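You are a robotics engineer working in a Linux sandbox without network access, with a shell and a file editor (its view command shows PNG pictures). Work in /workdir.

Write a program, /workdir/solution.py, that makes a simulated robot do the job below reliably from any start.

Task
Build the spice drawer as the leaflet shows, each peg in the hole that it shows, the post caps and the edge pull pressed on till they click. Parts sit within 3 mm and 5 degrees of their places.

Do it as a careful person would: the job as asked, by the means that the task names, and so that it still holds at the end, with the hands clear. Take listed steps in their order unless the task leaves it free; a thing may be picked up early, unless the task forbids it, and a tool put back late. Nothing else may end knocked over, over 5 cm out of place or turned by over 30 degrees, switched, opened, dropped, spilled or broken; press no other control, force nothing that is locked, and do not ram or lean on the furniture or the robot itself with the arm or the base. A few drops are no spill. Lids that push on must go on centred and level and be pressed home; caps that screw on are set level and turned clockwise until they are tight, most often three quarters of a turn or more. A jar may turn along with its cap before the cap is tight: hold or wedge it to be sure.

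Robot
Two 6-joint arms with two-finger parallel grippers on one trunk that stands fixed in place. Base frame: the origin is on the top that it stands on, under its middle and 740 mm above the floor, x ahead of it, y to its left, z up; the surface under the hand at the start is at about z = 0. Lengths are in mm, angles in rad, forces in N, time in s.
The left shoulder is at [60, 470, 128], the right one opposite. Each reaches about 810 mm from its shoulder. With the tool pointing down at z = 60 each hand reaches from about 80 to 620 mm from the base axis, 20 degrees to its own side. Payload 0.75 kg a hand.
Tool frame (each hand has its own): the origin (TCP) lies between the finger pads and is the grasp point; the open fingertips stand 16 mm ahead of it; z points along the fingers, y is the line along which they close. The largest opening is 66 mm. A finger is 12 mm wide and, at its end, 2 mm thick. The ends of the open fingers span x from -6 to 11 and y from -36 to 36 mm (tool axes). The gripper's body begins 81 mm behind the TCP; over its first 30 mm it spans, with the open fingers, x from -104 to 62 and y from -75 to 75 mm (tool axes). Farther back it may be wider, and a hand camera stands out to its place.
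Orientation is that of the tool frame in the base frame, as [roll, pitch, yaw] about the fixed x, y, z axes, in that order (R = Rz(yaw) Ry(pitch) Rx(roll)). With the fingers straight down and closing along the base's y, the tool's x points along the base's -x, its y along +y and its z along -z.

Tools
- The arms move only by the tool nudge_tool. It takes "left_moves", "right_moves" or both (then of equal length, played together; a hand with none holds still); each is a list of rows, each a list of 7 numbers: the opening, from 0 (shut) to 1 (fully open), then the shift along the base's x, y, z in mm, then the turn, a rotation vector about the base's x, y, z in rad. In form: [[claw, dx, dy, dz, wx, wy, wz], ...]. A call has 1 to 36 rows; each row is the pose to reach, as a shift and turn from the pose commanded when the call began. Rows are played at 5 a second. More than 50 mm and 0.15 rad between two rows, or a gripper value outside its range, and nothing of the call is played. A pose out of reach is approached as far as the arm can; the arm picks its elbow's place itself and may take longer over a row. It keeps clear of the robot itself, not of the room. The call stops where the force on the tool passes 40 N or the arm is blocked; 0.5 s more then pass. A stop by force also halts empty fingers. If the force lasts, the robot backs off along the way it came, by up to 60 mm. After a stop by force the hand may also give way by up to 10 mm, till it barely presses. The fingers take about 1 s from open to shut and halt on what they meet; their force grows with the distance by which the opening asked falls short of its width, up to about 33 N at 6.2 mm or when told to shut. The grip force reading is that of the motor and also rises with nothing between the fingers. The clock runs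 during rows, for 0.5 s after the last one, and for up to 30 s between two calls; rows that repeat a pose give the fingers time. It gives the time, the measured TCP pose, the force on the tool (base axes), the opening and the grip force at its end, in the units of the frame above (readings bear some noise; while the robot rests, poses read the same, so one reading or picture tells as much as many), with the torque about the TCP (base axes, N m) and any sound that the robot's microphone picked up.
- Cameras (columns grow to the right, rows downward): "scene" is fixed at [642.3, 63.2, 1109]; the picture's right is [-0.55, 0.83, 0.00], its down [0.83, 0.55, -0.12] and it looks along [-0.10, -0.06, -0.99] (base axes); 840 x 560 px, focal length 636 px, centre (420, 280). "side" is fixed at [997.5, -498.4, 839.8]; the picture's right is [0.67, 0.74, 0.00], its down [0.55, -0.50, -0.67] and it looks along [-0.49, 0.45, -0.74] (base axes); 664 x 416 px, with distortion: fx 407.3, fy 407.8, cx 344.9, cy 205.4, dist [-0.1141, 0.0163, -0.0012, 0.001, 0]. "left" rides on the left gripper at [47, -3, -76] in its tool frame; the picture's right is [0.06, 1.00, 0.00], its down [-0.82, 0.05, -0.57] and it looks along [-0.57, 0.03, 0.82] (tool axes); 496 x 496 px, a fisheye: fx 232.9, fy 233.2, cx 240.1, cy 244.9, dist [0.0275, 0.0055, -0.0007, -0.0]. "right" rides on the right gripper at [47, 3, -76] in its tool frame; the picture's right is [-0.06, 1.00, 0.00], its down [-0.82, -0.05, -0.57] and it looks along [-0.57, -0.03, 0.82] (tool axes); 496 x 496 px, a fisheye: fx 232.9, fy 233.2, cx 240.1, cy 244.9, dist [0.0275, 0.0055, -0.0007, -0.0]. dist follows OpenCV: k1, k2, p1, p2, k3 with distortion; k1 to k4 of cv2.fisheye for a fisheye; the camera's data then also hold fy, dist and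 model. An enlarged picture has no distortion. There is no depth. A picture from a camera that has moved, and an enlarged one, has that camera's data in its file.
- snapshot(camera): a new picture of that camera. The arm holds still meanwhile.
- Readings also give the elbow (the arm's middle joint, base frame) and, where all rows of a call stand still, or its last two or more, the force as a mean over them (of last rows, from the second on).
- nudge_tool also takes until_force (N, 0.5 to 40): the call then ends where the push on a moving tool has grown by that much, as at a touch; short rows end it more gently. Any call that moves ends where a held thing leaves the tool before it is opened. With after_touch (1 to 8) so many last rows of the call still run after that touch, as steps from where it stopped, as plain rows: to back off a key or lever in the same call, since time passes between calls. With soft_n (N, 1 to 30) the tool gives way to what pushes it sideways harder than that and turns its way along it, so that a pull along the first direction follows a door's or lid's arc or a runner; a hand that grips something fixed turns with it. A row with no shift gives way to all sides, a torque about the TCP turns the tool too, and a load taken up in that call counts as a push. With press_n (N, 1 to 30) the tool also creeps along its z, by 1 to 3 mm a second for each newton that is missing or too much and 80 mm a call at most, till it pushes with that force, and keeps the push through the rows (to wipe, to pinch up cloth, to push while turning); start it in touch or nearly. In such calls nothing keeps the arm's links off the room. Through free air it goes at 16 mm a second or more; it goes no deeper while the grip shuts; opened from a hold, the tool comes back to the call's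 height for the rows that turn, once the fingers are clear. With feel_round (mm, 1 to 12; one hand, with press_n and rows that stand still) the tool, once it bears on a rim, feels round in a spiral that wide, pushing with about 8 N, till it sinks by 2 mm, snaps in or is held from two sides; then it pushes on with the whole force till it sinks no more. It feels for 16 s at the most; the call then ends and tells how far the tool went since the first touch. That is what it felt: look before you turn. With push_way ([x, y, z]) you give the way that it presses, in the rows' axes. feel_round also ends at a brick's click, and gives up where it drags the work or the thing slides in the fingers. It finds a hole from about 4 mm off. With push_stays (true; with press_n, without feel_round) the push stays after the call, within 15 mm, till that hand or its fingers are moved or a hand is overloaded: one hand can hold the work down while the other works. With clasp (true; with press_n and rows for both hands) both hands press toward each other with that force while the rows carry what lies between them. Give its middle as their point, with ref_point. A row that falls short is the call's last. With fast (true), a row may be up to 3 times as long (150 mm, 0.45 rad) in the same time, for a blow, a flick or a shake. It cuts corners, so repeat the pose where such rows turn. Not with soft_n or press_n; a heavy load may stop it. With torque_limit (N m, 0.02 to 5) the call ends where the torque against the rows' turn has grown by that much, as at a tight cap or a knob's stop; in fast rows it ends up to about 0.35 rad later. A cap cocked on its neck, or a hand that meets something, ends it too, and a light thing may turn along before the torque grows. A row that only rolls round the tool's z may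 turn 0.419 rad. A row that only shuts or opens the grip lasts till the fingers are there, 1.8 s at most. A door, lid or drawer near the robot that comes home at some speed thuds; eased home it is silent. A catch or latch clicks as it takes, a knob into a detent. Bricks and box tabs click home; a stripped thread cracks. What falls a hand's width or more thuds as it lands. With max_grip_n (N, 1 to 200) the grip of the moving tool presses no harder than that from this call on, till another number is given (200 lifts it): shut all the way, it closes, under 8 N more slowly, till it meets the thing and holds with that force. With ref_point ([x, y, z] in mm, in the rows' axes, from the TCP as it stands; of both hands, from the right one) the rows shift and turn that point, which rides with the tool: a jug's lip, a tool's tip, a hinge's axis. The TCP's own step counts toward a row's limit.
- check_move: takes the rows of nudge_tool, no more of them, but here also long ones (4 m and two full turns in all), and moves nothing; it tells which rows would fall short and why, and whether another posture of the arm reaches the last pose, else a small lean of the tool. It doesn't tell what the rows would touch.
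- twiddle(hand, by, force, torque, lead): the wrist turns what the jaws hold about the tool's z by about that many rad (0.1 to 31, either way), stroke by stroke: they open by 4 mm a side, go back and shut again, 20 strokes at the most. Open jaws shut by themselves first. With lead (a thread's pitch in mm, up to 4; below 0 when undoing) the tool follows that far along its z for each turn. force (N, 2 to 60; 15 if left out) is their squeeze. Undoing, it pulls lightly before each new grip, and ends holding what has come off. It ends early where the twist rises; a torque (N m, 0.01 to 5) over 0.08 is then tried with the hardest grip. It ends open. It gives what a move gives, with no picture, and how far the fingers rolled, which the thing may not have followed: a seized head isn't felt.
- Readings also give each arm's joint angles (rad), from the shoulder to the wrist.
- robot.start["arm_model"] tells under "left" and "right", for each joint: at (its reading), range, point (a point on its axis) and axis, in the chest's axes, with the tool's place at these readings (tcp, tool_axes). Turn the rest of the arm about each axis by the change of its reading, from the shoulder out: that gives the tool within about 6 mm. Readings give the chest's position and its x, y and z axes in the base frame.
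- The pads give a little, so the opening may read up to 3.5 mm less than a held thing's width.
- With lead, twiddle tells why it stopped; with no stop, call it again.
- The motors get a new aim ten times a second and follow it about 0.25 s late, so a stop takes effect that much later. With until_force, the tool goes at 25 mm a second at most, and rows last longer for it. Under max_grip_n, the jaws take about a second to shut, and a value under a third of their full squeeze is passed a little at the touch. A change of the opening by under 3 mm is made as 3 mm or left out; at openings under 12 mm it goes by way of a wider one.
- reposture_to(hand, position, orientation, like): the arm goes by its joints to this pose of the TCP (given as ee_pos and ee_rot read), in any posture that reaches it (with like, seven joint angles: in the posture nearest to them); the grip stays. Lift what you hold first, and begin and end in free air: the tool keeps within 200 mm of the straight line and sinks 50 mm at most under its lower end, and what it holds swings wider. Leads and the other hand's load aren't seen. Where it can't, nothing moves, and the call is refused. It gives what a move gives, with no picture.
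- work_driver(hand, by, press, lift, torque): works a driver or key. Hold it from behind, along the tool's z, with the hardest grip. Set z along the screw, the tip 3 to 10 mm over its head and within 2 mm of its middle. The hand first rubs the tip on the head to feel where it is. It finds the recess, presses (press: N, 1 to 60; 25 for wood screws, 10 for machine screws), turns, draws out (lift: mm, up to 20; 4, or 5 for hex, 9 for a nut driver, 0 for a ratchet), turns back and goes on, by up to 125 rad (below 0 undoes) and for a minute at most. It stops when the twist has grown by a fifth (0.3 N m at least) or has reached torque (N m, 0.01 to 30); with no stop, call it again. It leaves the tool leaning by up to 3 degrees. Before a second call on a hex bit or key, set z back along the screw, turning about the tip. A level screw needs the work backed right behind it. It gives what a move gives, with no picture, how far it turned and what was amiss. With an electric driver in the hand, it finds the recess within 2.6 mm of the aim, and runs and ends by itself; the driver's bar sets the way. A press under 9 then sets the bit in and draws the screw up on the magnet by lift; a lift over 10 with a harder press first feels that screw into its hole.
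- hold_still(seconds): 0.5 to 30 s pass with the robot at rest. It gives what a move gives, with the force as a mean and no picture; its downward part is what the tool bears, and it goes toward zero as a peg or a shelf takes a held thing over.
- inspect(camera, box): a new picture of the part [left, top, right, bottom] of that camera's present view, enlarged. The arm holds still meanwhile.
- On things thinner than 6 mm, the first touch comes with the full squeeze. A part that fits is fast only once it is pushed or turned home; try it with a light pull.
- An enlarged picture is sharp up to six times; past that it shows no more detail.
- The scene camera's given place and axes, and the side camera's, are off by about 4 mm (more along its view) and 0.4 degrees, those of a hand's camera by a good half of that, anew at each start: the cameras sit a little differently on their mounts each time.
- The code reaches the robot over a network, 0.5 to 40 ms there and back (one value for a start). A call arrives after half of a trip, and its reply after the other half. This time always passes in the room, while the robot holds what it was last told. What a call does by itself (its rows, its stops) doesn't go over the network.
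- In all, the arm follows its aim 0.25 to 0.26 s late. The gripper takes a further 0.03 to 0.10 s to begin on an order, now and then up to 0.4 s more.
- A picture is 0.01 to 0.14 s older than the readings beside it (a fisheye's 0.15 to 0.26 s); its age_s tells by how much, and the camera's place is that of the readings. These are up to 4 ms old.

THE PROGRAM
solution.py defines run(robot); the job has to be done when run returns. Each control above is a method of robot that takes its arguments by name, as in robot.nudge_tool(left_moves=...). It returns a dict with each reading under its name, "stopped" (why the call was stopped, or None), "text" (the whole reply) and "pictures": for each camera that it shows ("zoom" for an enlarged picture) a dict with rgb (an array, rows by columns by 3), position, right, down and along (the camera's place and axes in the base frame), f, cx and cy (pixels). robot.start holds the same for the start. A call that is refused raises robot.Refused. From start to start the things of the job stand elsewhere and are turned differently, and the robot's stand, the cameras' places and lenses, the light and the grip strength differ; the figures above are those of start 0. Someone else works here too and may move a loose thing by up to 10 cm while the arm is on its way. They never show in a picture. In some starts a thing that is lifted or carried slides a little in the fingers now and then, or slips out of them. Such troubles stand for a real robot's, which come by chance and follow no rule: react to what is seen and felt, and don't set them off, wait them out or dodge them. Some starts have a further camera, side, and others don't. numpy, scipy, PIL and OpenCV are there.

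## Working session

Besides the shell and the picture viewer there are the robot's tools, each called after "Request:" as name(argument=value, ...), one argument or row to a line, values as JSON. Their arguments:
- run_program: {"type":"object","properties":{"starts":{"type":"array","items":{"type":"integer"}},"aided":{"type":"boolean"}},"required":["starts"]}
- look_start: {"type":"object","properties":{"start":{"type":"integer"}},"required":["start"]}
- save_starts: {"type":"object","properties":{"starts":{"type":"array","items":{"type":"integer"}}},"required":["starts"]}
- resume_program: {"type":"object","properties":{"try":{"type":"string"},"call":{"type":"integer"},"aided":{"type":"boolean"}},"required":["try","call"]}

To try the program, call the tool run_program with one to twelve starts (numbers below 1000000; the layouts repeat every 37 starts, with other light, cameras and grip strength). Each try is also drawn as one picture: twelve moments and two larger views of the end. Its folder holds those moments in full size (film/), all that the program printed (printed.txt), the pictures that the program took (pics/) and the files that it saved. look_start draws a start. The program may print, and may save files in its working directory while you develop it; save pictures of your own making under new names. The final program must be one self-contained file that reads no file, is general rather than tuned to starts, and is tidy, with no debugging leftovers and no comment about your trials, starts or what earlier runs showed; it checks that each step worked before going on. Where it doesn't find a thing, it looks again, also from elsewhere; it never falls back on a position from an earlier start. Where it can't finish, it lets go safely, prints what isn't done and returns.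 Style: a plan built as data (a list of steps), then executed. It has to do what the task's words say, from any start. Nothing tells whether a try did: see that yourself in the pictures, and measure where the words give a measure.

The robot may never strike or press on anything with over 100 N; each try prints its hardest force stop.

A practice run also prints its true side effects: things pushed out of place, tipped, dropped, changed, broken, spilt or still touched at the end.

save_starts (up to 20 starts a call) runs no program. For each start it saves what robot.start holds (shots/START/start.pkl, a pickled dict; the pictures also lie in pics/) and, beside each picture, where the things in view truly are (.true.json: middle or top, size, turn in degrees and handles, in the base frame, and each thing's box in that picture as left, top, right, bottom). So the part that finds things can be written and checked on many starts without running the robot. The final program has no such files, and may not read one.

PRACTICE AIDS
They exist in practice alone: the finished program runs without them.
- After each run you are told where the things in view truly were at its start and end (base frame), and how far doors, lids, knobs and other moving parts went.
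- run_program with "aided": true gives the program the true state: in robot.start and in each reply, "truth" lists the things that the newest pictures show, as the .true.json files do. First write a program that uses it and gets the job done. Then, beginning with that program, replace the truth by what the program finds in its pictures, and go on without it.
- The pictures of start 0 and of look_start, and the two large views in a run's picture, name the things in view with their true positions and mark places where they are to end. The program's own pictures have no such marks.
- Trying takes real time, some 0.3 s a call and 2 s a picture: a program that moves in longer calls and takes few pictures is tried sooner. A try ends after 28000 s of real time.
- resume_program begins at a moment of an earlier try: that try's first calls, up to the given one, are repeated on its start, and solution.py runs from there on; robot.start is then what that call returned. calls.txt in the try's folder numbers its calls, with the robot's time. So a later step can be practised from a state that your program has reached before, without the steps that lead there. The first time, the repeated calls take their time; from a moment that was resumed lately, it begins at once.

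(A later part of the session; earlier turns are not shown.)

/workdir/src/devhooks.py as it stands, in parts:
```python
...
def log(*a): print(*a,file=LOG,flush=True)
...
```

```bash
cd /workdir && cat > f.sh <<'EOF'
#!/bin/bash
sed -n "/^STEP $2 /,/^== checkpoint/p" /workdir/runs/$1/log.txt | grep -v "above\|fit scene\|follow\|   miss" | sed -E 's/ +/ /g; s/\[ /[/g; s/\. / /g; s/\.\]/]/g; s/ \]/]/g' | cut -c1-${3:-170}
EOF
chmod +x f.sh; ./f.sh 036_start51 9 | tail -3;  ./f.sh 036_start51 10 | head -78
```

```text
 #333 hand right drawer 0.83/455 ribbed 0.98/277 [-0.1 -0 -2.3 -1.4 0.2 0.2] err[0.1 -0.3 -2.4] cam [-0.2 1.7 0.8 0.3 -0 -0.2]
 seat ribbed side panel 0.98/277 [-0.1 -0 -2.3 -1.4 0.2 0.2]
== checkpoint 10 call 1154 robot time 1574.1 real 1835 cpu 220
STEP 10 the plain side panel at (0, 128) on the drawer bottom
 route 2.8 [525.4 -335.8 9] [('r', array([-28.8, 0 , 53.7]), 'h-0 p0.92 r0'), ('l', array([15 , 0 , 55.2]), 'h180 p0.52 r1')]
 #336 hand right drawer 0.85/199 plain 0.93/293 [-0.4 0.1 0.2 0.1 0.1 -0.1] err[0.4 -1.1 0.2] cam [-1 2.2 0.3 0 0.1 0.1]
 #337 hand right drawer 0.82/110 plain 0.84/415 [-1.9 0.1 0 -0.5 0 -0.1] err[0 -3 0.2] cam [0.8 1.8 0.3 0.2 -0.1 -0.4]
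 closed r 5.2 off [-1.4 -0.2 -1 -0.1 -0.1 0] F 33.5
 #338 hand right plain 0.73/266 [1.8 0 -1.4 -0.4 -1.6 0] err[-0.6 -0.4 -0.4]
 #339 hand right plain 0.84/264 [3.5 0 -1.5 -0.4 -2.3 0.1] err[-0.6 1.4 -0.3]
 #340 hand right plain 0.60/120 [1.9 -0 -2 -0.4 -0.9 0] err[-1.2 -2.5 -2.1]
 #341 hand right plain 0.78/282 [3 -0.1 -2.6 -0.4 -2.2 0] err[-1.2 -1.1 -2.3]
 #342 hand left plain 0.76/478 [-0.6 1.3 -0.3 0.2 -0.1 -0.1] err[-2.8 -1.2 -1.9]
 #343 hand left plain 0.83/485 [-0.2 -0.3 -1.8 -0.1 0.3 0.1] err[-1.2 -0.8 -3.5]
 closed l 5.2 off [-4 0.3 0.9 -0.3 -0.3 -0.2] F 33.2
 #344 hand left drawer 0.90/187 plain 0.84/306 [0 -0.4 0.5 0.6 -0 0] err[-5.7 0.3 5.3] cam [1.1 -1.7 -1.2 -0.3 -0.3 -0.2]
 look [-4.7 1 129.3] tilt [0 0.3 -0.1] F [-0.9 1.5 -1] call 1196
 #345 hand left drawer 0.89/75 plain 0.90/209 [0 -0.4 0.2 0.4 -0.5 -0] err[-4.7 0.8 5.2] cam [0.2 0 0.6 0.1 -0.1 0]
 look [-3.3 -1.6 92.6] tilt [-0.6 2.1 -0.3] F [4 -4.1 -1.4] call 1199
 near [-3.1 -1.2 83.6] tilt [-0.3 2.9 -0.3] F [3.6 -2.8 -0.7] call 1200
 rub [-0.6 -0.9 78.5] tilt [-0.2 2.7 -0.1] F [1.5 -2.4 -1.4] call 1201
 rub [0.5 -1.2 76.2] tilt [-0.6 2.2 -0.3] F [1.3 -1.3 -0.4] call 1202
 #346 hand left drawer 0.87/80 plain 0.92/205 [0 -0.4 0.2 0.4 -0.4 -0.1] err[-5.7 0.5 4.4] cam [-0.1 -0.3 -0.2 -0.2 0.2 0.1]
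 look [0.4 -0.4 74.8] tilt [-0 2.6 -0.2] F [3.4 -3 -1.3] call 1205
 near2 [0.6 0.2 84] tilt [-0 2.6 -0.2] F [3.4 -3 -1.3] call 1205
 rub [1.6 0.3 80.6] tilt [-0.1 1.8 -0.1] F [-2.9 3.2 0.2] call 1206
 rub [1.8 -0.1 80.4] tilt [-0.3 1.5 -0.1] F [-3.5 3.1 -0.2] call 1207
 rub [0.4 0.1 81.2] tilt [-0.1 1.9 0.2] F [0.2 -0.1 -0.5] call 1208
 rub [0.9 0.6 80.3] tilt [-0.4 1.7 -0.4] F [-2.1 0.7 1.6] call 1209
 rub [0.4 -0.4 80.6] tilt [-0.3 1.8 0.1] F [0.5 -0.1 2] call 1210
 rub [6.2 -2 76.4] tilt [-0.8 1 -0.1] F [-1.2 1.7 -2.6] call 1211
 #347 hand left drawer 0.88/83 plain 0.89/206 [0 -0.4 0.5 0.2 0.2 0.2] err[-6.5 1.1 4.3] cam [0.1 0.6 0.1 0.1 0 -0.1]
 look [-1.5 0.8 72.3] tilt [-0.3 1.7 0.3] F [-3.7 3.2 -0.9] call 1214
 home [-10 2.9 32] tilt [0.7 3.8 -0.5] F [-11.2 7.6 25.6] call 1215
 #348 hand left drawer 0.86/87 plain 0.56/185 [0 -1.4 0.1 -0.2 0 0.4] err[-10 3.4 0] post 0.25/73 cam [0.9 1 -0.8 0.2 -0.4 -0.1]
 #349 hand left drawer 0.88/85 plain 0.76/166 [-4.7 0.3 -8.2 -2.5 19.3 0.7] err[-1.1 -0.8 -3.9] post 0.36/53 cam [0.9 1.1 -0.7 0.2 -0.4 -0.1]
 shifted in the fingers [-4.7 0.3 -8.2 -2.5 19.3 0.7]
 look [-38.4 1.3 -2.2] tilt [-2.3 23 -0] F [-11.2 7.6 25.6] call 1217
TROUBLE the plain side panel didn't go home call 1217
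 route 5.6 [302.8 494.8 250.6] [('l', array([11.3, -0.9, 68.1]), 'h167 p0.20 r1'), ('r', array([-8.3, 0 , 7.2]), 'h180 p2.49 r1'), ('l', array([15 , -0 , 55.2]), 'h180 p0
 #358 hand left plain 0.62/275 [0.4 -0.7 -0.2 0.3 -0 0.2] err[-3 -4 5]
 #359 hand left plain 0.68/278 [6.4 -0.3 3.3 0.3 -0.8 -0.3] err[-2.8 -10.2 8.8]
 #360 hand right plain 0.88/300 [-5.7 3.2 1.1 -0.4 0.8 0.6] err[0.4 1.6 5.7]
 #361 hand right plain 0.84/277 [2 0.1 -0.1 0.3 1.8 0] err[-2.9 -5 3.8]
 closed r 5.2 off [0.1 1.3 -0.6 0.1 0.2 -0.1] F 33.5
 #362 hand right plain 0.87/360 [1.9 0 -0.3 0.2 1.3 0.4] err[-0.1 -0.7 5.1]
 #363 hand left plain 0.90/388 [-4 0 1.9 0.1 -0.5 0] err[0.8 3.4 6.1]
 #364 hand left plain 0.88/603 [-5.5 -0.4 2.7 0.1 -0.9 0] err[0.6 5.3 6.9]
 closed l 5.2 off [0.7 -0.2 0.4 -0 -0.3 -0.2] F 33.2
 #365 hand left drawer 0.90/195 plain 0.81/312 [-0 -0.7 -1.2 0.4 -0.8 -0.2] err[-10.2 2.5 10.1] cam [0.7 -0.7 -1 -0.2 -0.2 -0.3]
 look [-0.1 0.8 126.1] tilt [-0.2 -0.9 -0.7] F [3.6 -3.1 -1] call 1268
 #366 hand left drawer 0.87/73 plain 0.87/159 [-0 -0.7 -1.3 0.4 -1 -0.3] err[-11.1 2.5 9] cam [0.6 0.4 0.7 0.1 -0.1 0.1]
 look [-2.2 -1 92.4] tilt [-0.1 2.6 -0.5] F [3.4 -3.6 -0.9] call 1271
 near [-2.7 -1.6 83.4] tilt [-0.2 3.2 -0.5] F [2.5 -1.1 -0.2] call 1272
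 rub [-1.7 -1.4 75.6] tilt [-0.3 2.7 -0.4] F [0.4 -0.9 1] call 1273
 #367 hand left drawer 0.87/79 plain 0.92/196 [-0 -0.7 -1.1 0.4 -0.9 -0.2] err[-11.5 2.8 9.4] cam [0.2 0.1 -0.2 0.1 -0.1 -0]
 look [1.2 -0.5 74.4] tilt [-0.1 2.9 -0.1] F [3.6 -2.8 -1.5] call 1276
 near2 [1.5 -0 84.6] tilt [-0.1 2.9 -0.1] F [3.6 -2.8 -1.5] call 1276
 rub [1.7 0.7 82.6] tilt [-0.4 1.8 -0.5] F [-3.5 3.2 0.5] call 1277
 rub [0.3 1.3 82.5] tilt [-0.2 1.9 -0.7] F [-1.5 1.8 1.4] call 1278
 rub [0.1 -0 82.3] tilt [-0.3 1.9 -0.2] F [-0.3 -0.9 1.3] call 1279
 rub [-0.4 0.1 81.2] tilt [-0.3 2 -0.4] F [1.2 -1.2 0.9] call 1280
 rub [1 1.3 80.7] tilt [-0.4 1.9 -0.3] F [0.5 -1.6 1.8] call 1281
 rub [4.1 -0.7 77.6] tilt [-0.5 1.6 -0.2] F [2.2 -1.3 -2.3] call 1282
 rub [4.6 0.7 78.3] tilt [-0.2 1.5 -0.3] F [2.9 -2.8 -0.7] call 1283
 rub [1.9 0.3 77.8] tilt [-0.6 1.4 -0.4] F [-2.8 2.3 -0.8] call 1284
 rub [1.2 1.7 76.6] tilt [-0.5 1.4 -0.5] F [-0.2 -0.3 2] call 1285
 #368 hand left drawer 0.88/80 plain 0.92/197 [-0 -0.9 0 0.2 0.7 -0] err[-11.7 3.3 9.8] post 0.36/53 cam [0.8 -0.4 -0.7 -0.1 -0.2 0.1]
 look [-3.7 -0.4 73.6] tilt [-0.4 2.4 -0.5] F [-1.7 1.7 -0.1] call 1288
 home [-11.4 2.8 36] tilt [1 4.4 -1] F [-11.1 7.6 28.2] call 1289
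 #369 hand left drawer 0.85/86 plain 0.62/169 [-0 -1.7 -0.2 -0.1 0.2 0.2] err[-16 5.2 2.1] post 0.29/62 cam [0.4 0.5 -0.6 0.1 -0.1 0]
 #370 hand left drawer 0.86/84 plain 0.72/155 [-2.8 -0.1 -14.7 -2.2 21 0.5] err[-9.8 1.8 -6.5] post 0.33/54 cam [0.4 0.5 -0.6 0.1 -0.2 0]
 shifted in the fingers [-2.8 -0.1 -14.7 -2.2 21 0.5]
 look [-39.2 2.2 -4.4] tilt [-1.5 24.9 -0.4] F [-11.1 7.6 28.2] call 1291
TROUBLE the plain side panel didn't go home call 1291
 route 5.6 [302.7 494.4 248.5] [('l', array([10.1, -0.7, 70.5]), 'h166 p0.17 r1'), ('r', array([-8.3, 0 , 7.2]), 'h180 p2.49 r1'), ('l', array([15 , -0 , 55.2]), 'h180 p0
 #379 hand left plain 0.67/295 [-0.3 -1.3 0.2 0.3 1.3 0.3] err[-4.4 -2.7 15.4]
 #380 hand left plain 0.67/285 [5.8 -0.2 0.4 0.4 -5.2 -1] err[-3.9 -10.5 18.7]
 #381 hand right plain 0.86/300 [-3.1 3.2 1.4 -0.2 0.9 0.6] err[-0.2 0.7 16]
 #382 hand right plain 0.76/296 [2.7 -0.7 -0.6 0.3 0.7 0.5] err[-4 -5.4 14.1]
 closed r 5.2 off [-1 0.7 -1.5 -0.1 -0.2 -0.3] F 32.6
```

```bash
cd /workdir && ./f.sh 036_start52 9 | head -62; ./f.sh 036_start50 12 | head -40
```

```text
STEP 9 the ribbed side panel at (0, -128) on the drawer bottom
 route 0.1 [429.4 -392.3 9] [('r', array([-2.3, 0 , 55.5]), 'h0 p0.39 r1')]
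 #150 hand right drawer 0.83/72 ribbed 0.77/648 [-0 -0 0 -0.4 -0 -0] err[5 -7.3 0] cam [0.2 2.5 -1 0.6 -0.1 -0.1]
 ribs ribbed side panel [24.6 0.8]
 #151 hand right drawer 0.55/72 ribbed 0.78/704 [0.3 -0.2 0 -0.2 -0 0] err[4.9 -7.6 0] cam [0.1 -0.2 -0.1 -0.1 0.1 -0]
 closed r 5.4 off [-0.3 -0.7 -1.1 0 -0.1 -0.1] F 33.3
 #152 hand right ribbed 0.78/356 [0.4 -0.3 0.7 -0.1 0.4 0.1] err[4.8 -6.9 1.1]
 #153 hand right ribbed 0.84/406 [1 0 5.2 -0.5 1 0.1] err[4.6 -6.5 5.6]
 #154 hand right drawer 0.93/110 ribbed 0.75/361 [-0.1 0.2 0.6 -0.5 -0.7 0.2] err[5.4 -6.3 -0.4] cam [0.1 -0.2 -0.7 -0.2 -0.1 0]
 #155 hand right drawer 0.93/110 ribbed 0.79/327 [1.9 0.2 7.1 -0.5 2.9 0.2] err[4.5 -6.3 6.1] cam [0.1 -0.2 -0.7 -0.2 -0.1 0]
 look [-1.4 0.6 125.6] tilt [0.5 1.4 -0.1] F [0.8 0.6 -0.3] call 561
 #156 hand right drawer 0.92/80 ribbed 0.79/264 [0.5 -0.4 0.6 0.2 0.2 0.2] err[5.7 -6 -0.8] cam [0.4 -0.2 0.4 -0 -0 0.1]
 #157 hand right drawer 0.92/80 ribbed 0.87/289 [2 -0.1 5.1 -0.5 3.3 -0] err[5 -6 3.8] cam [0.4 -0.2 0.4 -0 -0 0.1]
 shifted in the fingers [2 -0.1 5.1 -0.5 3.3 -0]
 look [4.6 1.5 91.5] tilt [0.2 -6.4 -0.4] F [3.4 1.9 -1.2] call 564
 near [1.8 -0.2 83] tilt [0.1 -2.8 -0] F [-1.9 -1.1 -3.3] call 565
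 rub [2.1 -1.8 75.2] tilt [-0.4 -2.7 -0] F [0.4 0.9 2.8] call 566
 #158 hand right drawer 0.94/97 ribbed 0.86/298 [0.1 -0.1 0.3 0 -0.2 -0.2] err[5.9 -5.9 3.2] cam [-0.3 -0 0.3 0.1 0.1 -0.1]
 look [-1.5 -0.3 75.6] tilt [-0.2 -2.6 -0.1] F [3.2 1.9 -0.7] call 569
 near2 [-1.7 -0.7 84.9] tilt [-0.2 -2.6 -0.1] F [3.2 1.9 -0.7] call 569
 rub [-4.1 0.1 79.8] tilt [-0.1 -1.5 0] F [-1.5 -0.3 1.4] call 570
 rub [-4.7 0.2 78.8] tilt [0 -1.4 -0] F [-1.2 -1.5 1.1] call 571
 rub [-4.5 -0.4 77.9] tilt [-0.2 -1.1 -0.1] F [-0.1 -0.6 0.8] call 572
 rub [-2.9 0.1 78.6] tilt [0 -1.4 -0.3] F [0.7 0.2 2.9] call 573
 rub [-4.9 -0.4 76.3] tilt [-0.2 -0.9 -0] F [0 0.4 0.6] call 574
 #159 hand right drawer 0.92/100 ribbed 0.83/302 [0.1 -0.1 0.6 -0.1 -0.8 -0.3] err[5.3 -5.8 4.1] cam [-1 1 -0.2 0 0.1 0.2]
 look [-1.9 2.1 74.2] tilt [-0.1 0.1 -0.2] F [-3.3 -1.9 -0.2] call 577
 ! 578 nudge_tool ["right joints allow a turn about the tool's z of: [5.236, -0.873]", 'stops so far: 1, the hardest at 45 N', 'stopped in row 18 (right hand): the force 
TROUBLE the ribbed side panel met with too much force call 578
 route 0.0 [324.9 -511 274] [('r', array([0.1, -0.2, 48.8]), 'h-1 p0.35 r1')]
 #167 hand right drawer 0.94/115 ribbed 0.61/290 [1.7 -0.4 -0.9 -0.1 -1.8 -1.4] err[6.8 -4.9 1.2] cam [-0.4 -0.6 -0.9 -0.3 0 0.2]
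 #168 hand right drawer 0.94/117 ribbed 0.78/307 [0.2 -0.1 -3.3 0.8 -19 0.3] err[5.6 -5.4 -0.3] cam [-0.4 -0.4 -0.8 -0.3 0 0.2]
 shifted in the fingers [0.2 -0.1 -3.3 0.8 -19 0.3]
 look [-12.3 -1.5 124.6] tilt [-1.1 18.6 0.3] F [-2.4 -1.6 -2.4] call 595
 #169 hand right drawer 0.94/58 ribbed 0.69/234 [0.1 -0.3 -0.1 -0.2 -0.1 -0.2] err[5.9 -5.5 -1] cam [-0.2 0.1 0.9 -0.1 -0.2 -0.1]
 #170 hand right drawer 0.92/60 ribbed 0.73/291 [3.5 0.6 6.3 -0.5 -1.9 0.3] err[1.8 -6 5.2] cam [-0.5 0.7 1.2 -0 -0.1 -0]
 look [0.4 0.6 90.2] tilt [0.4 -2.1 -0.1] F [2.8 2.2 -0.8] call 598
 near [2 0.7 82.4] tilt [0.1 -2.9 -0] F [-0.3 0.2 0.3] call 599
 rub [0.8 -2 75.4] tilt [-0.7 -2.6 0.2] F [0.2 -0.3 3] call 600
 #171 hand right drawer 0.93/69 ribbed 0.69/249 [0.3 -0.2 -0.4 -0.2 -0.1 0.1] err[6.9 -5.8 -2.6] cam [0.9 -1.1 1.1 0.1 0 -0.1]
 #172 hand right drawer 0.93/69 ribbed 0.77/278 [4.3 0.7 8.3 -0.3 -6.2 0.7] err[1.6 -6.5 6.2] cam [0.9 -1.2 1 0 0 -0.1]
 shifted in the fingers [4.3 0.7 8.3 -0.3 -6.2 0.7]
 look [-9.2 -4 92.8] tilt [-0.2 3.6 1] F [2.6 1.5 0.1] call 603
 near2 [-9.6 -0.5 79.8] tilt [-0.2 3.6 1] F [2.6 1.5 0.1] call 603
 rub [-0.5 2.3 91.1] tilt [0.6 -2.7 0.1] F [-0.8 -0.3 15.4] call 604
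 rub [-0.8 2.8 90.7] tilt [0.6 -2.7 0.3] F [-0.6 0.3 15.5] call 605
 rub [-1 3.3 90.5] tilt [0.7 -2.6 0.4] F [-0.3 -0.1 12.4] call 606
 rub [-0.7 1.8 90.5] tilt [0.5 -2.6 -0.1] F [-0.2 -0.7 12.7] call 607
 rub [-2 1 90.3] tilt [0.4 -2.5 0.3] F [-0.9 -1.3 8.1] call 608
 rub [-2.4 0.9 90.3] tilt [0.4 -2.5 0.1] F [0.4 1.3 8.6] call 609
 rub [-2 3.5 90.7] tilt [0.6 -2.6 0.5] F [-2.9 -2.2 9.4] call 610
 rub [-0.4 1 89.9] tilt [0.8 -2.5 -0] F [1 2 12.4] call 611
 rub [0.5 1.1 89.1] tilt [0.7 -2.3 0] F [-1.9 -2.5 9.3] call 612
 rub [-3.9 -0.8 90.1] tilt [0.7 -2.6 -0.4] F [1.9 1.4 9.1] call 613
 rub [-2.8 2.1 89.3] tilt [0.7 -2.5 0.2] F [-1.4 -3.9 10.3] call 614
TROUBLE the ribbed side panel didn't find its way in call 614
 route 7.0 [337.4 -508.1 295.3] [('r', array([1.8, 0.5, 43.3]), 'h-1 p0.78 r1'), ('l', array([-8.3, 0 , 7.2]), 'h180 p2.49 r0'), ('r', array([-2.3, 0 , 55.5]), 'h0 p0.39 
 #180 hand right ribbed 0.75/446 [0.6 0.3 0.8 0.2 -1.7 0.2] err[7 -14.8 1.6]
 #181 hand right ribbed 0.80/368 [5.5 -0.1 -0.3 0.5 -1.5 -0.1] err[5.5 -10.2 0.5]
 #182 hand left ribbed 0.86/610 [4.4 -2.4 0.4 0.2 0.3 0.4] err[7.9 -9.9 1.2]
 #183 hand left ribbed 0.87/697 [1.3 0.5 0.9 0.3 -0.4 -0.4] err[6.5 -13.4 3]
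 closed l 10.2 off [-1.1 2.5 -0.6 -0.3 -0.4 -0.2] F 33.0
STEP 12 the back panel at (-108, 0) on the drawer bottom
 route 0.5 [415.9 -342.9 9] [('r', array([-21.7, 0 , 55.5]), 'h180 p0.39 r1')]
 #180 hand right drawer 0.87/115 back 0.80/435 [-0.8 0.5 -0 -0 0 0] err[-8.9 -11 -0] cam [-0.4 -0.8 -2 -0.2 0.1 -0]
 ribs back panel [1.8 -5]
 #181 hand right drawer 0.93/134 back 0.81/622 [0.3 0.1 -0 0.3 0 -0] err[-9 -11.3 -0] cam [0.5 -0.4 -0.5 -0.2 -0.1 0]
 closed r 5.3 off [-0.2 0.3 0.1 0.2 -0.3 -0.1] F 33.3
 #182 hand right back 0.76/345 [0 0.1 1.1 -0.2 0 -0.1] err[-8.4 -11 0.7]
 #183 hand right back 0.85/337 [0 0.5 7.1 -0.3 -4.2 0.3] err[-7.8 -12.1 8.6]
 shifted in the fingers [0 0.5 7.1 -0.3 -4.2 0.3]
 #184 hand right drawer 0.65/24 back 0.81/237 [-0 -0.2 0.7 0.2 0.5 0.2] err[-6.1 -11.4 7.1] cam [0.7 -2.1 0.4 -0.4 0.1 0]
 look [-2.8 1.1 124] tilt [0.2 -0.1 0.4] F [-3 -3 -2.2] call 620
 #185 hand right drawer 0.74/28 back 0.82/205 [0 0 0.7 0.1 0.6 0.4] err[-5.7 -10.9 7.2] cam [-0.7 -1.3 -0.4 -0.3 0.2 0.1]
 look [-3.4 -0.7 92.8] tilt [0.1 2 -0.1] F [1.8 4.7 0.1] call 623
 near [-1.8 0.5 85.6] tilt [0.2 2.2 -0] F [2.4 3.8 -0.7] call 624
 rub [-1.8 0.2 78.6] tilt [0.1 2.6 0.1] F [0.6 1.3 -0.8] call 625
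 rub [-1.4 0.4 75.6] tilt [-0.2 2.2 -0.1] F [1.2 -0.2 0.6] call 626
 #186 hand right drawer 0.73/34 back 0.83/200 [0 0.1 0.7 0.1 0.8 0.4] err[-6.3 -11.5 7.2] cam [0.5 -0 -0.2 0 -0.3 -0.1]
 look [0.8 -0.4 72.8] tilt [-0.3 2.6 0] F [1.9 3.6 -1.5] call 629
 near2 [1.1 -0.4 83.7] tilt [-0.3 2.6 0] F [1.9 3.6 -1.5] call 629
 rub [3.5 0.2 78.9] tilt [-0.2 1.2 0.1] F [-2.6 -2.6 0.3] call 630
 rub [3.5 0.4 78.8] tilt [-0.2 1.2 -0.2] F [-0.4 -1.3 0.8] call 631
 rub [3.6 -0 78.5] tilt [-0 1.1 0.1] F [-1.6 -3.1 0.5] call 632
 rub [3.2 0 78.5] tilt [-0.1 1.1 0.1] F [0.1 -0.5 -0.7] call 633
 rub [3.9 0.4 77.6] tilt [-0.1 0.9 0] F [-0.3 -0.7 0.5] call 634
 rub [5.8 -2.5 75.4] tilt [-0.3 0.8 0.3] F [2.2 4.9 -1.2] call 635
 #187 hand right drawer 0.61/39 back 0.80/200 [-0 -0.1 0.9 0.1 0.7 0.4] err[-7.1 -11.8 6.1] cam [-2.2 0.3 2.4 -0 0.7 0.1]
 #188 hand right drawer 0.61/39 back 0.81/204 [0.1 0.1 3.5 -0 1.4 0.4] err[-7 -11.8 8.6] cam [-2.2 0.4 2.2 -0.1 0.7 0]
 look [0.3 1 70.9] tilt [0.8 0.5 -0.1] F [-3.1 -3.1 -0.3] call 638
 home [-11.1 2.4 34.1] tilt [1.3 4.5 -0.2] F [-9.3 -14.1 31.6] call 639
 #189 hand right drawer 0.85/98 back 0.74/210 [0 -0.3 0.5 0 -0.4 -0.1] err[-7 -12.1 7.4] plain 0.15/125 cam [1.3 -1.1 -2.7 -0.3 -0.6 0]
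 #190 hand right drawer 0.85/103 back 0.92/165 [-0.3 0.2 -2.4 -0.1 18.1 0.3] err[-5.4 -7.8 -2.8] plain 0.15/125 cam [1.3 -1 -2.7 -0.3 -0.6 0]
 shifted in the fingers [-0.3 0.2 -2.4 -0.1 18.1 0.3]
 look [-34.5 3 -6.5] tilt [0.8 21.6 -0.2] F [-9.3 -14.1 31.6] call 641
TROUBLE the back panel didn't go home call 641
 route 0.6 [327.7 -504.8 275.7] [('r', array([-24.5, -0.7, 51.4]), 'h177 p0.15 r1')]
 #198 hand right drawer 0.76/71 back 0.84/220 [0 -0.9 0.4 0.4 -0.3 -0.3] err[-6.4 -9.7 -2.2] cam [0.5 -2.1 -0.7 -0.3 0.1 0]
 look [-1.4 2 125.7] tilt [0.3 -0.4 -0.1] F [-1.4 -3.2 -2] call 655
 #199 hand right drawer 0.74/49 back 0.80/228 [0 -0.8 0.4 0.3 -0.4 -0.4] err[-6.8 -9.3 -1.9] cam [-0.2 -0.3 -0.6 -0.2 -0.1 0]
 look [-1.8 -0.4 93.9] tilt [-0.3 2 0.1] F [3.6 6 0.1] call 658
 near [-1.6 1.3 83.4] tilt [0.1 2 0] F [3.4 4.9 -0.1] call 659
```

```bash
cd /workdir && cat see.py rp.py; ./py see.py 036_start50 182 183
```

```text
import sys,cv2
from dev import sheet
run=sys.argv[1]; ns=[int(a) for a in sys.argv[2:]]
import glob
d=glob.glob('/workdir/runs/%s'%run)[0]
ims=[cv2.imread('%s/seen/%03d.jpg'%(d,n)) for n in ns]
sheet(ims,cols=1 if len(ims)<3 else 2,labels=ns)
im=cv2.imread('/workdir/v/a.jpg')
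if im.shape[1]>1700: cv2.imwrite('/workdir/v/a.jpg',cv2.resize(im,None,fx=1700/im.shape[1],fy=1700/im.shape[1],interpolation=cv2.INTER_AREA))
"""offline replay of from_hand dumps"""
import os,sys,glob,hashlib,pickle,json
os.environ['DEVLOG']='/tmp/devlog.txt'; os.environ['DEVPIC']='/tmp/seen'
for _f in 'geo cam shapes fit find kinds plan arm cell survey carry work main devhooks'.split():
    exec(compile(open(f'/workdir/src/{_f}.py').read(),f'/workdir/src/{_f}.py','exec'))
np.set_printoptions(precision=1, suppress=True, linewidth=200)
def pic_index(run):
    f=run+'/index.pkl'
    if not os.path.exists(f):
        pickle.dump({hashlib.md5(np.ascontiguousarray(cv2.imread(p)[...,::-1]).tobytes()).hexdigest():p for p in glob.glob(run+'/pics/*.png')},open(f,'wb'))
    return pickle.load(open(f,'rb'))
def case(run,n):
    run=glob.glob('/workdir/runs/%s*'%run)[0] if not os.path.isdir(run) else run
    cell,d=restore(None,'%s/seen/%03d.pkl'%(run,n)); ix=pic_index(run); views=[]
    for v in d['views']:
        w=View.__new__(View); w.__dict__.update(v); w.rgb=np.ascontiguousarray(cv2.imread(ix[v['rgb']])[...,::-1]); views.append(w)
    T=cell.things
    return cell,cell.arms[d['hand']],views,{T[i]:s for i,s in d['free'].items()},[T[i] for i in d['used']],[(T[i],o) for i,o in d['searches']]
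def cases(run): return sorted(int(os.path.basename(p)[:3]) for p in glob.glob('/workdir/runs/%s*/seen/*.pkl'%run))
def residuals(sight,body,view,reach=4):
    """edge points (body frame), outward-signed misses in mm, ok mask"""
    P,D=sight.outline(body,view,3); X,uv,n=sight.normals(body,view,P,D); pl,st=sight.steps(view,uv,n,reach)
    G=np.stack([((view.project(X+0.05*e)-uv)*n).sum(1)/0.05 for e in np.eye(3)],1)@sight.in_camera(body)[:3,:3]
    return P,D,G,pl,st
```

View /workdir/v/a.jpg

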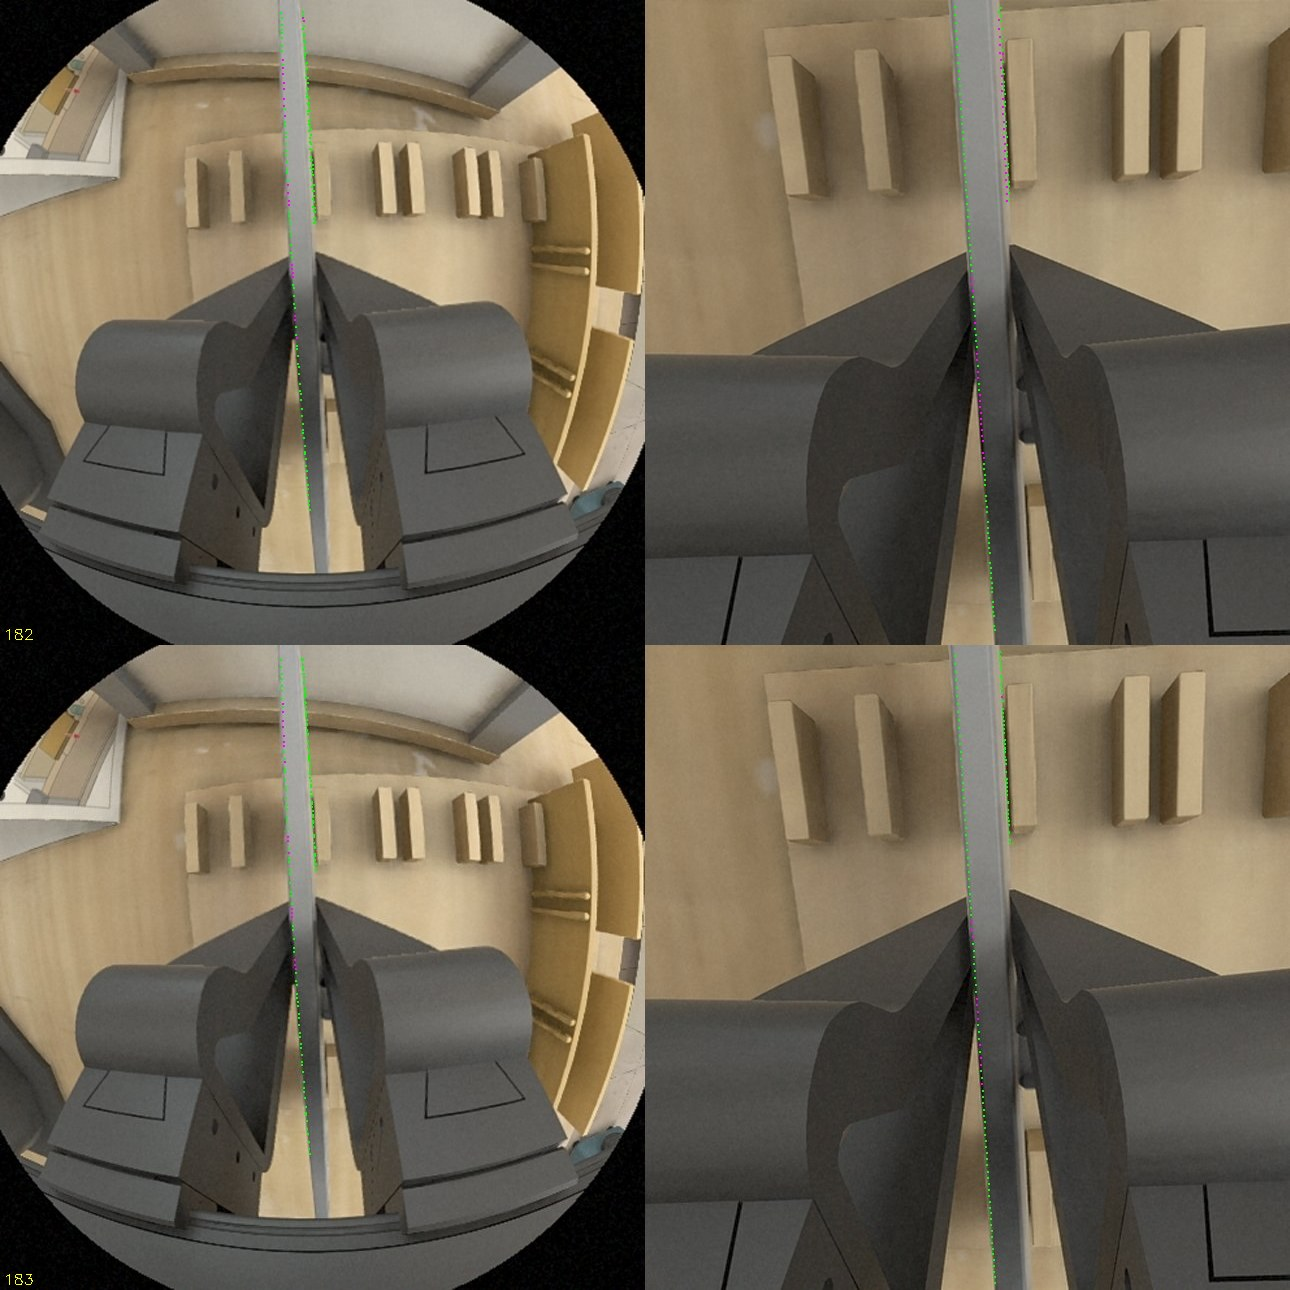

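```bash
cd /workdir && ./f.sh 036_start50 13 | head -30; ./f.sh 036_start52 16 | cut -c1-150 | head -60
```

```text
STEP 13 the long divider at (-2, 0) on the drawer bottom
 route 2.5 [565.8 -344.2 9] [('r', array([-10.4, 0 , 39.8]), 'h180 p0.26 r1')]
 #207 hand right drawer 0.71/70 long 0.84/485 [0 0.1 0 -0.2 0 0.1] err[-8.7 -9.2 0] cam [0.3 1.3 -0.8 0.5 0 -0]
 ribs long divider [23.3 -2.8]
 #208 hand right drawer 0.75/65 long 0.75/660 [-0 0.1 0 -0.1 0 0] err[-8.8 -9.2 0] cam [0.1 0.5 -0.1 0.2 -0 0.1]
 closed r 4.9 off [0.2 -0.5 -0.8 -0.1 -0.1 0.1] F 33.3
 #209 hand right long 0.81/343 [0 -0.1 1 -0.2 1 0] err[-8.7 -8.4 0.3]
 travel r [0.9 1 0.2 -0.2 1.9 -2.1] vias 0 short inf [13.9 18.9]
TROUBLE no clear way for the right arm call 695
 route 2.5 [313.4 -506.6 287.8] [('r', array([-10.6, 0 , 38]), 'h179 p0.25 r1')]
 travel r [0.9 1 0.2 -0.2 1.9 -2.1] vias 0 short inf [30 18.9]
TROUBLE no clear way for the right arm call 705
 route 2.5 [312.8 -506.8 287.5] [('r', array([-10.6, 0 , 38]), 'h179 p0.25 r1')]
 travel r [0.9 1 0.2 -0.2 1.9 -2.1] vias 0 short inf [30 18.9]
TROUBLE no clear way for the right arm call 714
 route 2.5 [312.9 -506.8 287.7] [('r', array([-10.6, 0 , 38]), 'h179 p0.25 r1')]
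 travel r [0.9 1 0.2 -0.2 1.9 -2.1] vias 0 short inf [30 18.9]
TROUBLE no clear way for the right arm call 723
 route 2.5 [313.2 -506.7 288.1] [('r', array([-10.6, 0 , 38]), 'h179 p0.25 r1')]
 travel r [0.9 1 0.2 -0.2 1.9 -2.1] vias 0 short inf [30 18.9]
TROUBLE no clear way for the right arm call 732
 route 2.5 [313.4 -506.6 288.4] [('r', array([-10.6, 0 , 38]), 'h179 p0.25 r1')]
 travel r [0.9 1 0.2 -0.2 1.9 -2.1] vias 0 short inf [30 18.9]
TROUBLE no clear way for the right arm call 741
Traceback (most recent call last):
 File "solution.py", line 2553, in run
 insist(cell,advance,steps)
 ~~~~~~^^^^^^^^^^^^^^^^^^^^
 File "solution.py", line 2417, in insist
 return action(cell, *more)
STEP 16 the cap at (108, -128) on the drawer bottom
 route 7.5 [505.9 245 27.1] [('l', array([-12.8, 0 , 11.9]), 'h0 p0.13 r0'), ('r', array([21.9, -0 , 2.8]), 'h180 p1.44 r0')]
 #298 hand left drawer 0.80/22 cap 0.87/250 [0.3 0.4 -0 -0 0 -0.1] cam [0.7 -0.2 -0.7 -0.3 -0 -0.1]
 #299 hand left drawer 1.00/3 cap 0.93/233 [0.1 0.1 0 -0 0 -0] cam [0.6 0.5 -0.5 -0 -0.1 -0.1]
 closed l 27.5 off [0.6 0.4 -2.3 -0.2 -0.2 0] F 32.9
 #300 hand left cap 0.90/233 [0.2 -0.1 1 -0.1 -0.9 0.2]
 #301 hand left cap 0.87/265 [0 -0.1 0.8 -0 -0.7 0.1]
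 #302 hand right cap 0.88/198 [-0.9 -0.6 0.7 0.4 -0.5 0.1]
 #303 hand right cap 0.68/211 [0.3 0.8 1.2 -0.2 2 0.4]
 closed r 27.5 off [1.3 -1.1 0.9 0.2 -0.1 0.1] F 33.7
 #304 hand right cap 0.80/167 [0.3 -0 -0.4 -0.1 0.2 0] cam [0.6 -0.5 0.6 0.5 -0.2 0.1]
 look [-3.2 -1.6 52] tilt [-0.2 -0.7 0] F [-0.7 0.2 0.2] call 1066
 #305 hand right cap 0.79/320 [0.6 -0.1 0.1 0.1 1 0.1] cam [0.3 -0.3 -0.8 -0.2 0.1 -0.3]
 #306 hand right cap 0.81/317 [1.3 -0.2 0.4 0.2 1.3 0.2] cam [0.3 -0.3 -0.8 -0.2 0.1 -0.3]
 look [0.5 -1.7 20.6] tilt [-3.7 2.7 0] F [-2.4 0.6 1.5] call 1069
 near [3 4.8 15.9] tilt [-7.1 7.1 -0.1] F [-1.2 0.4 1.5] call 1070
 down [3.7 3.1 8.1] tilt [-7.2 7.3 -0.1] F [0.3 1.1 3.4] call 1071
 drawn [-1.2 -1.6 7.9] tilt [-7.2 7.2 -0.1] F [3.8 -4.5 0.2] call 1072
 level [-1.2 -2.6 5] tilt [0.7 -1.4 -0.2] F [6 -1.9 0.4] call 1073
 back [0.6 -0.3 1.8] tilt [0 -0.1 0.2] F [-4 0.5 2.1] call 1074
 force 4 [0.6 1.8 2] tilt [0.2 0.1 -0.3] F [-4.3 -0.7 6.5] call 1075
 force 8 [0.5 0.8 1.5] tilt [0 0.2 -0.7] F [-0.8 -0.6 10.5] call 1076
 force 12 [-0.2 1.4 0.4] tilt [0.1 -0.5 -1] F [-2.6 -3.1 12.6] call 1077
 force 16 [-0.3 1.2 0.2] tilt [0.3 -1.1 -1.4] F [-2 -3 15.1] call 1078
 force 20 [-0.3 1.6 -0] tilt [0.3 -1.5 -1.8] F [-4.4 -4 19.9] call 1079
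 force 24 [-0.1 1.6 -0.3] tilt [0.5 -1.7 -2] F [-4.4 -3.8 24.4] call 1080
 force 28 [0.2 1.9 -0.6] tilt [0.7 -1.9 -2.2] F [-3.5 -3.4 29] call 1081
 #307 hand right drawer 0.90/37 cap 0.58/336 [0.4 -0.1 0.6 0.5 -0.1 0.3] cam [-0.1 1.8 0.1 0.8 0.8 -0.2]
 #308 hand right drawer 0.90/37 cap 0.73/319 [1.1 -0.5 0.8 2 -0.1 1.2] cam [-0.1 1.8 0.1 0.8 0.8 -0.2]
 look [0.8 0.3 1.9] tilt [-0.3 -1.9 -0.6] F [0.3 0.2 0.4] call 1084
 #309 hand right drawer 0.46/79 cap 0.65/214 [-0.5 -0.2 0.2 0.6 0.2 0.1] cam [-1.3 -0.4 0.5 0 -0 0.5]
 seat cap 0.65/214 [-0.5 -0.2 0.2 0.6 0.2 0.1]
== checkpoint 17 call 1090 robot time 1631.2 real 2087 cpu 268
```

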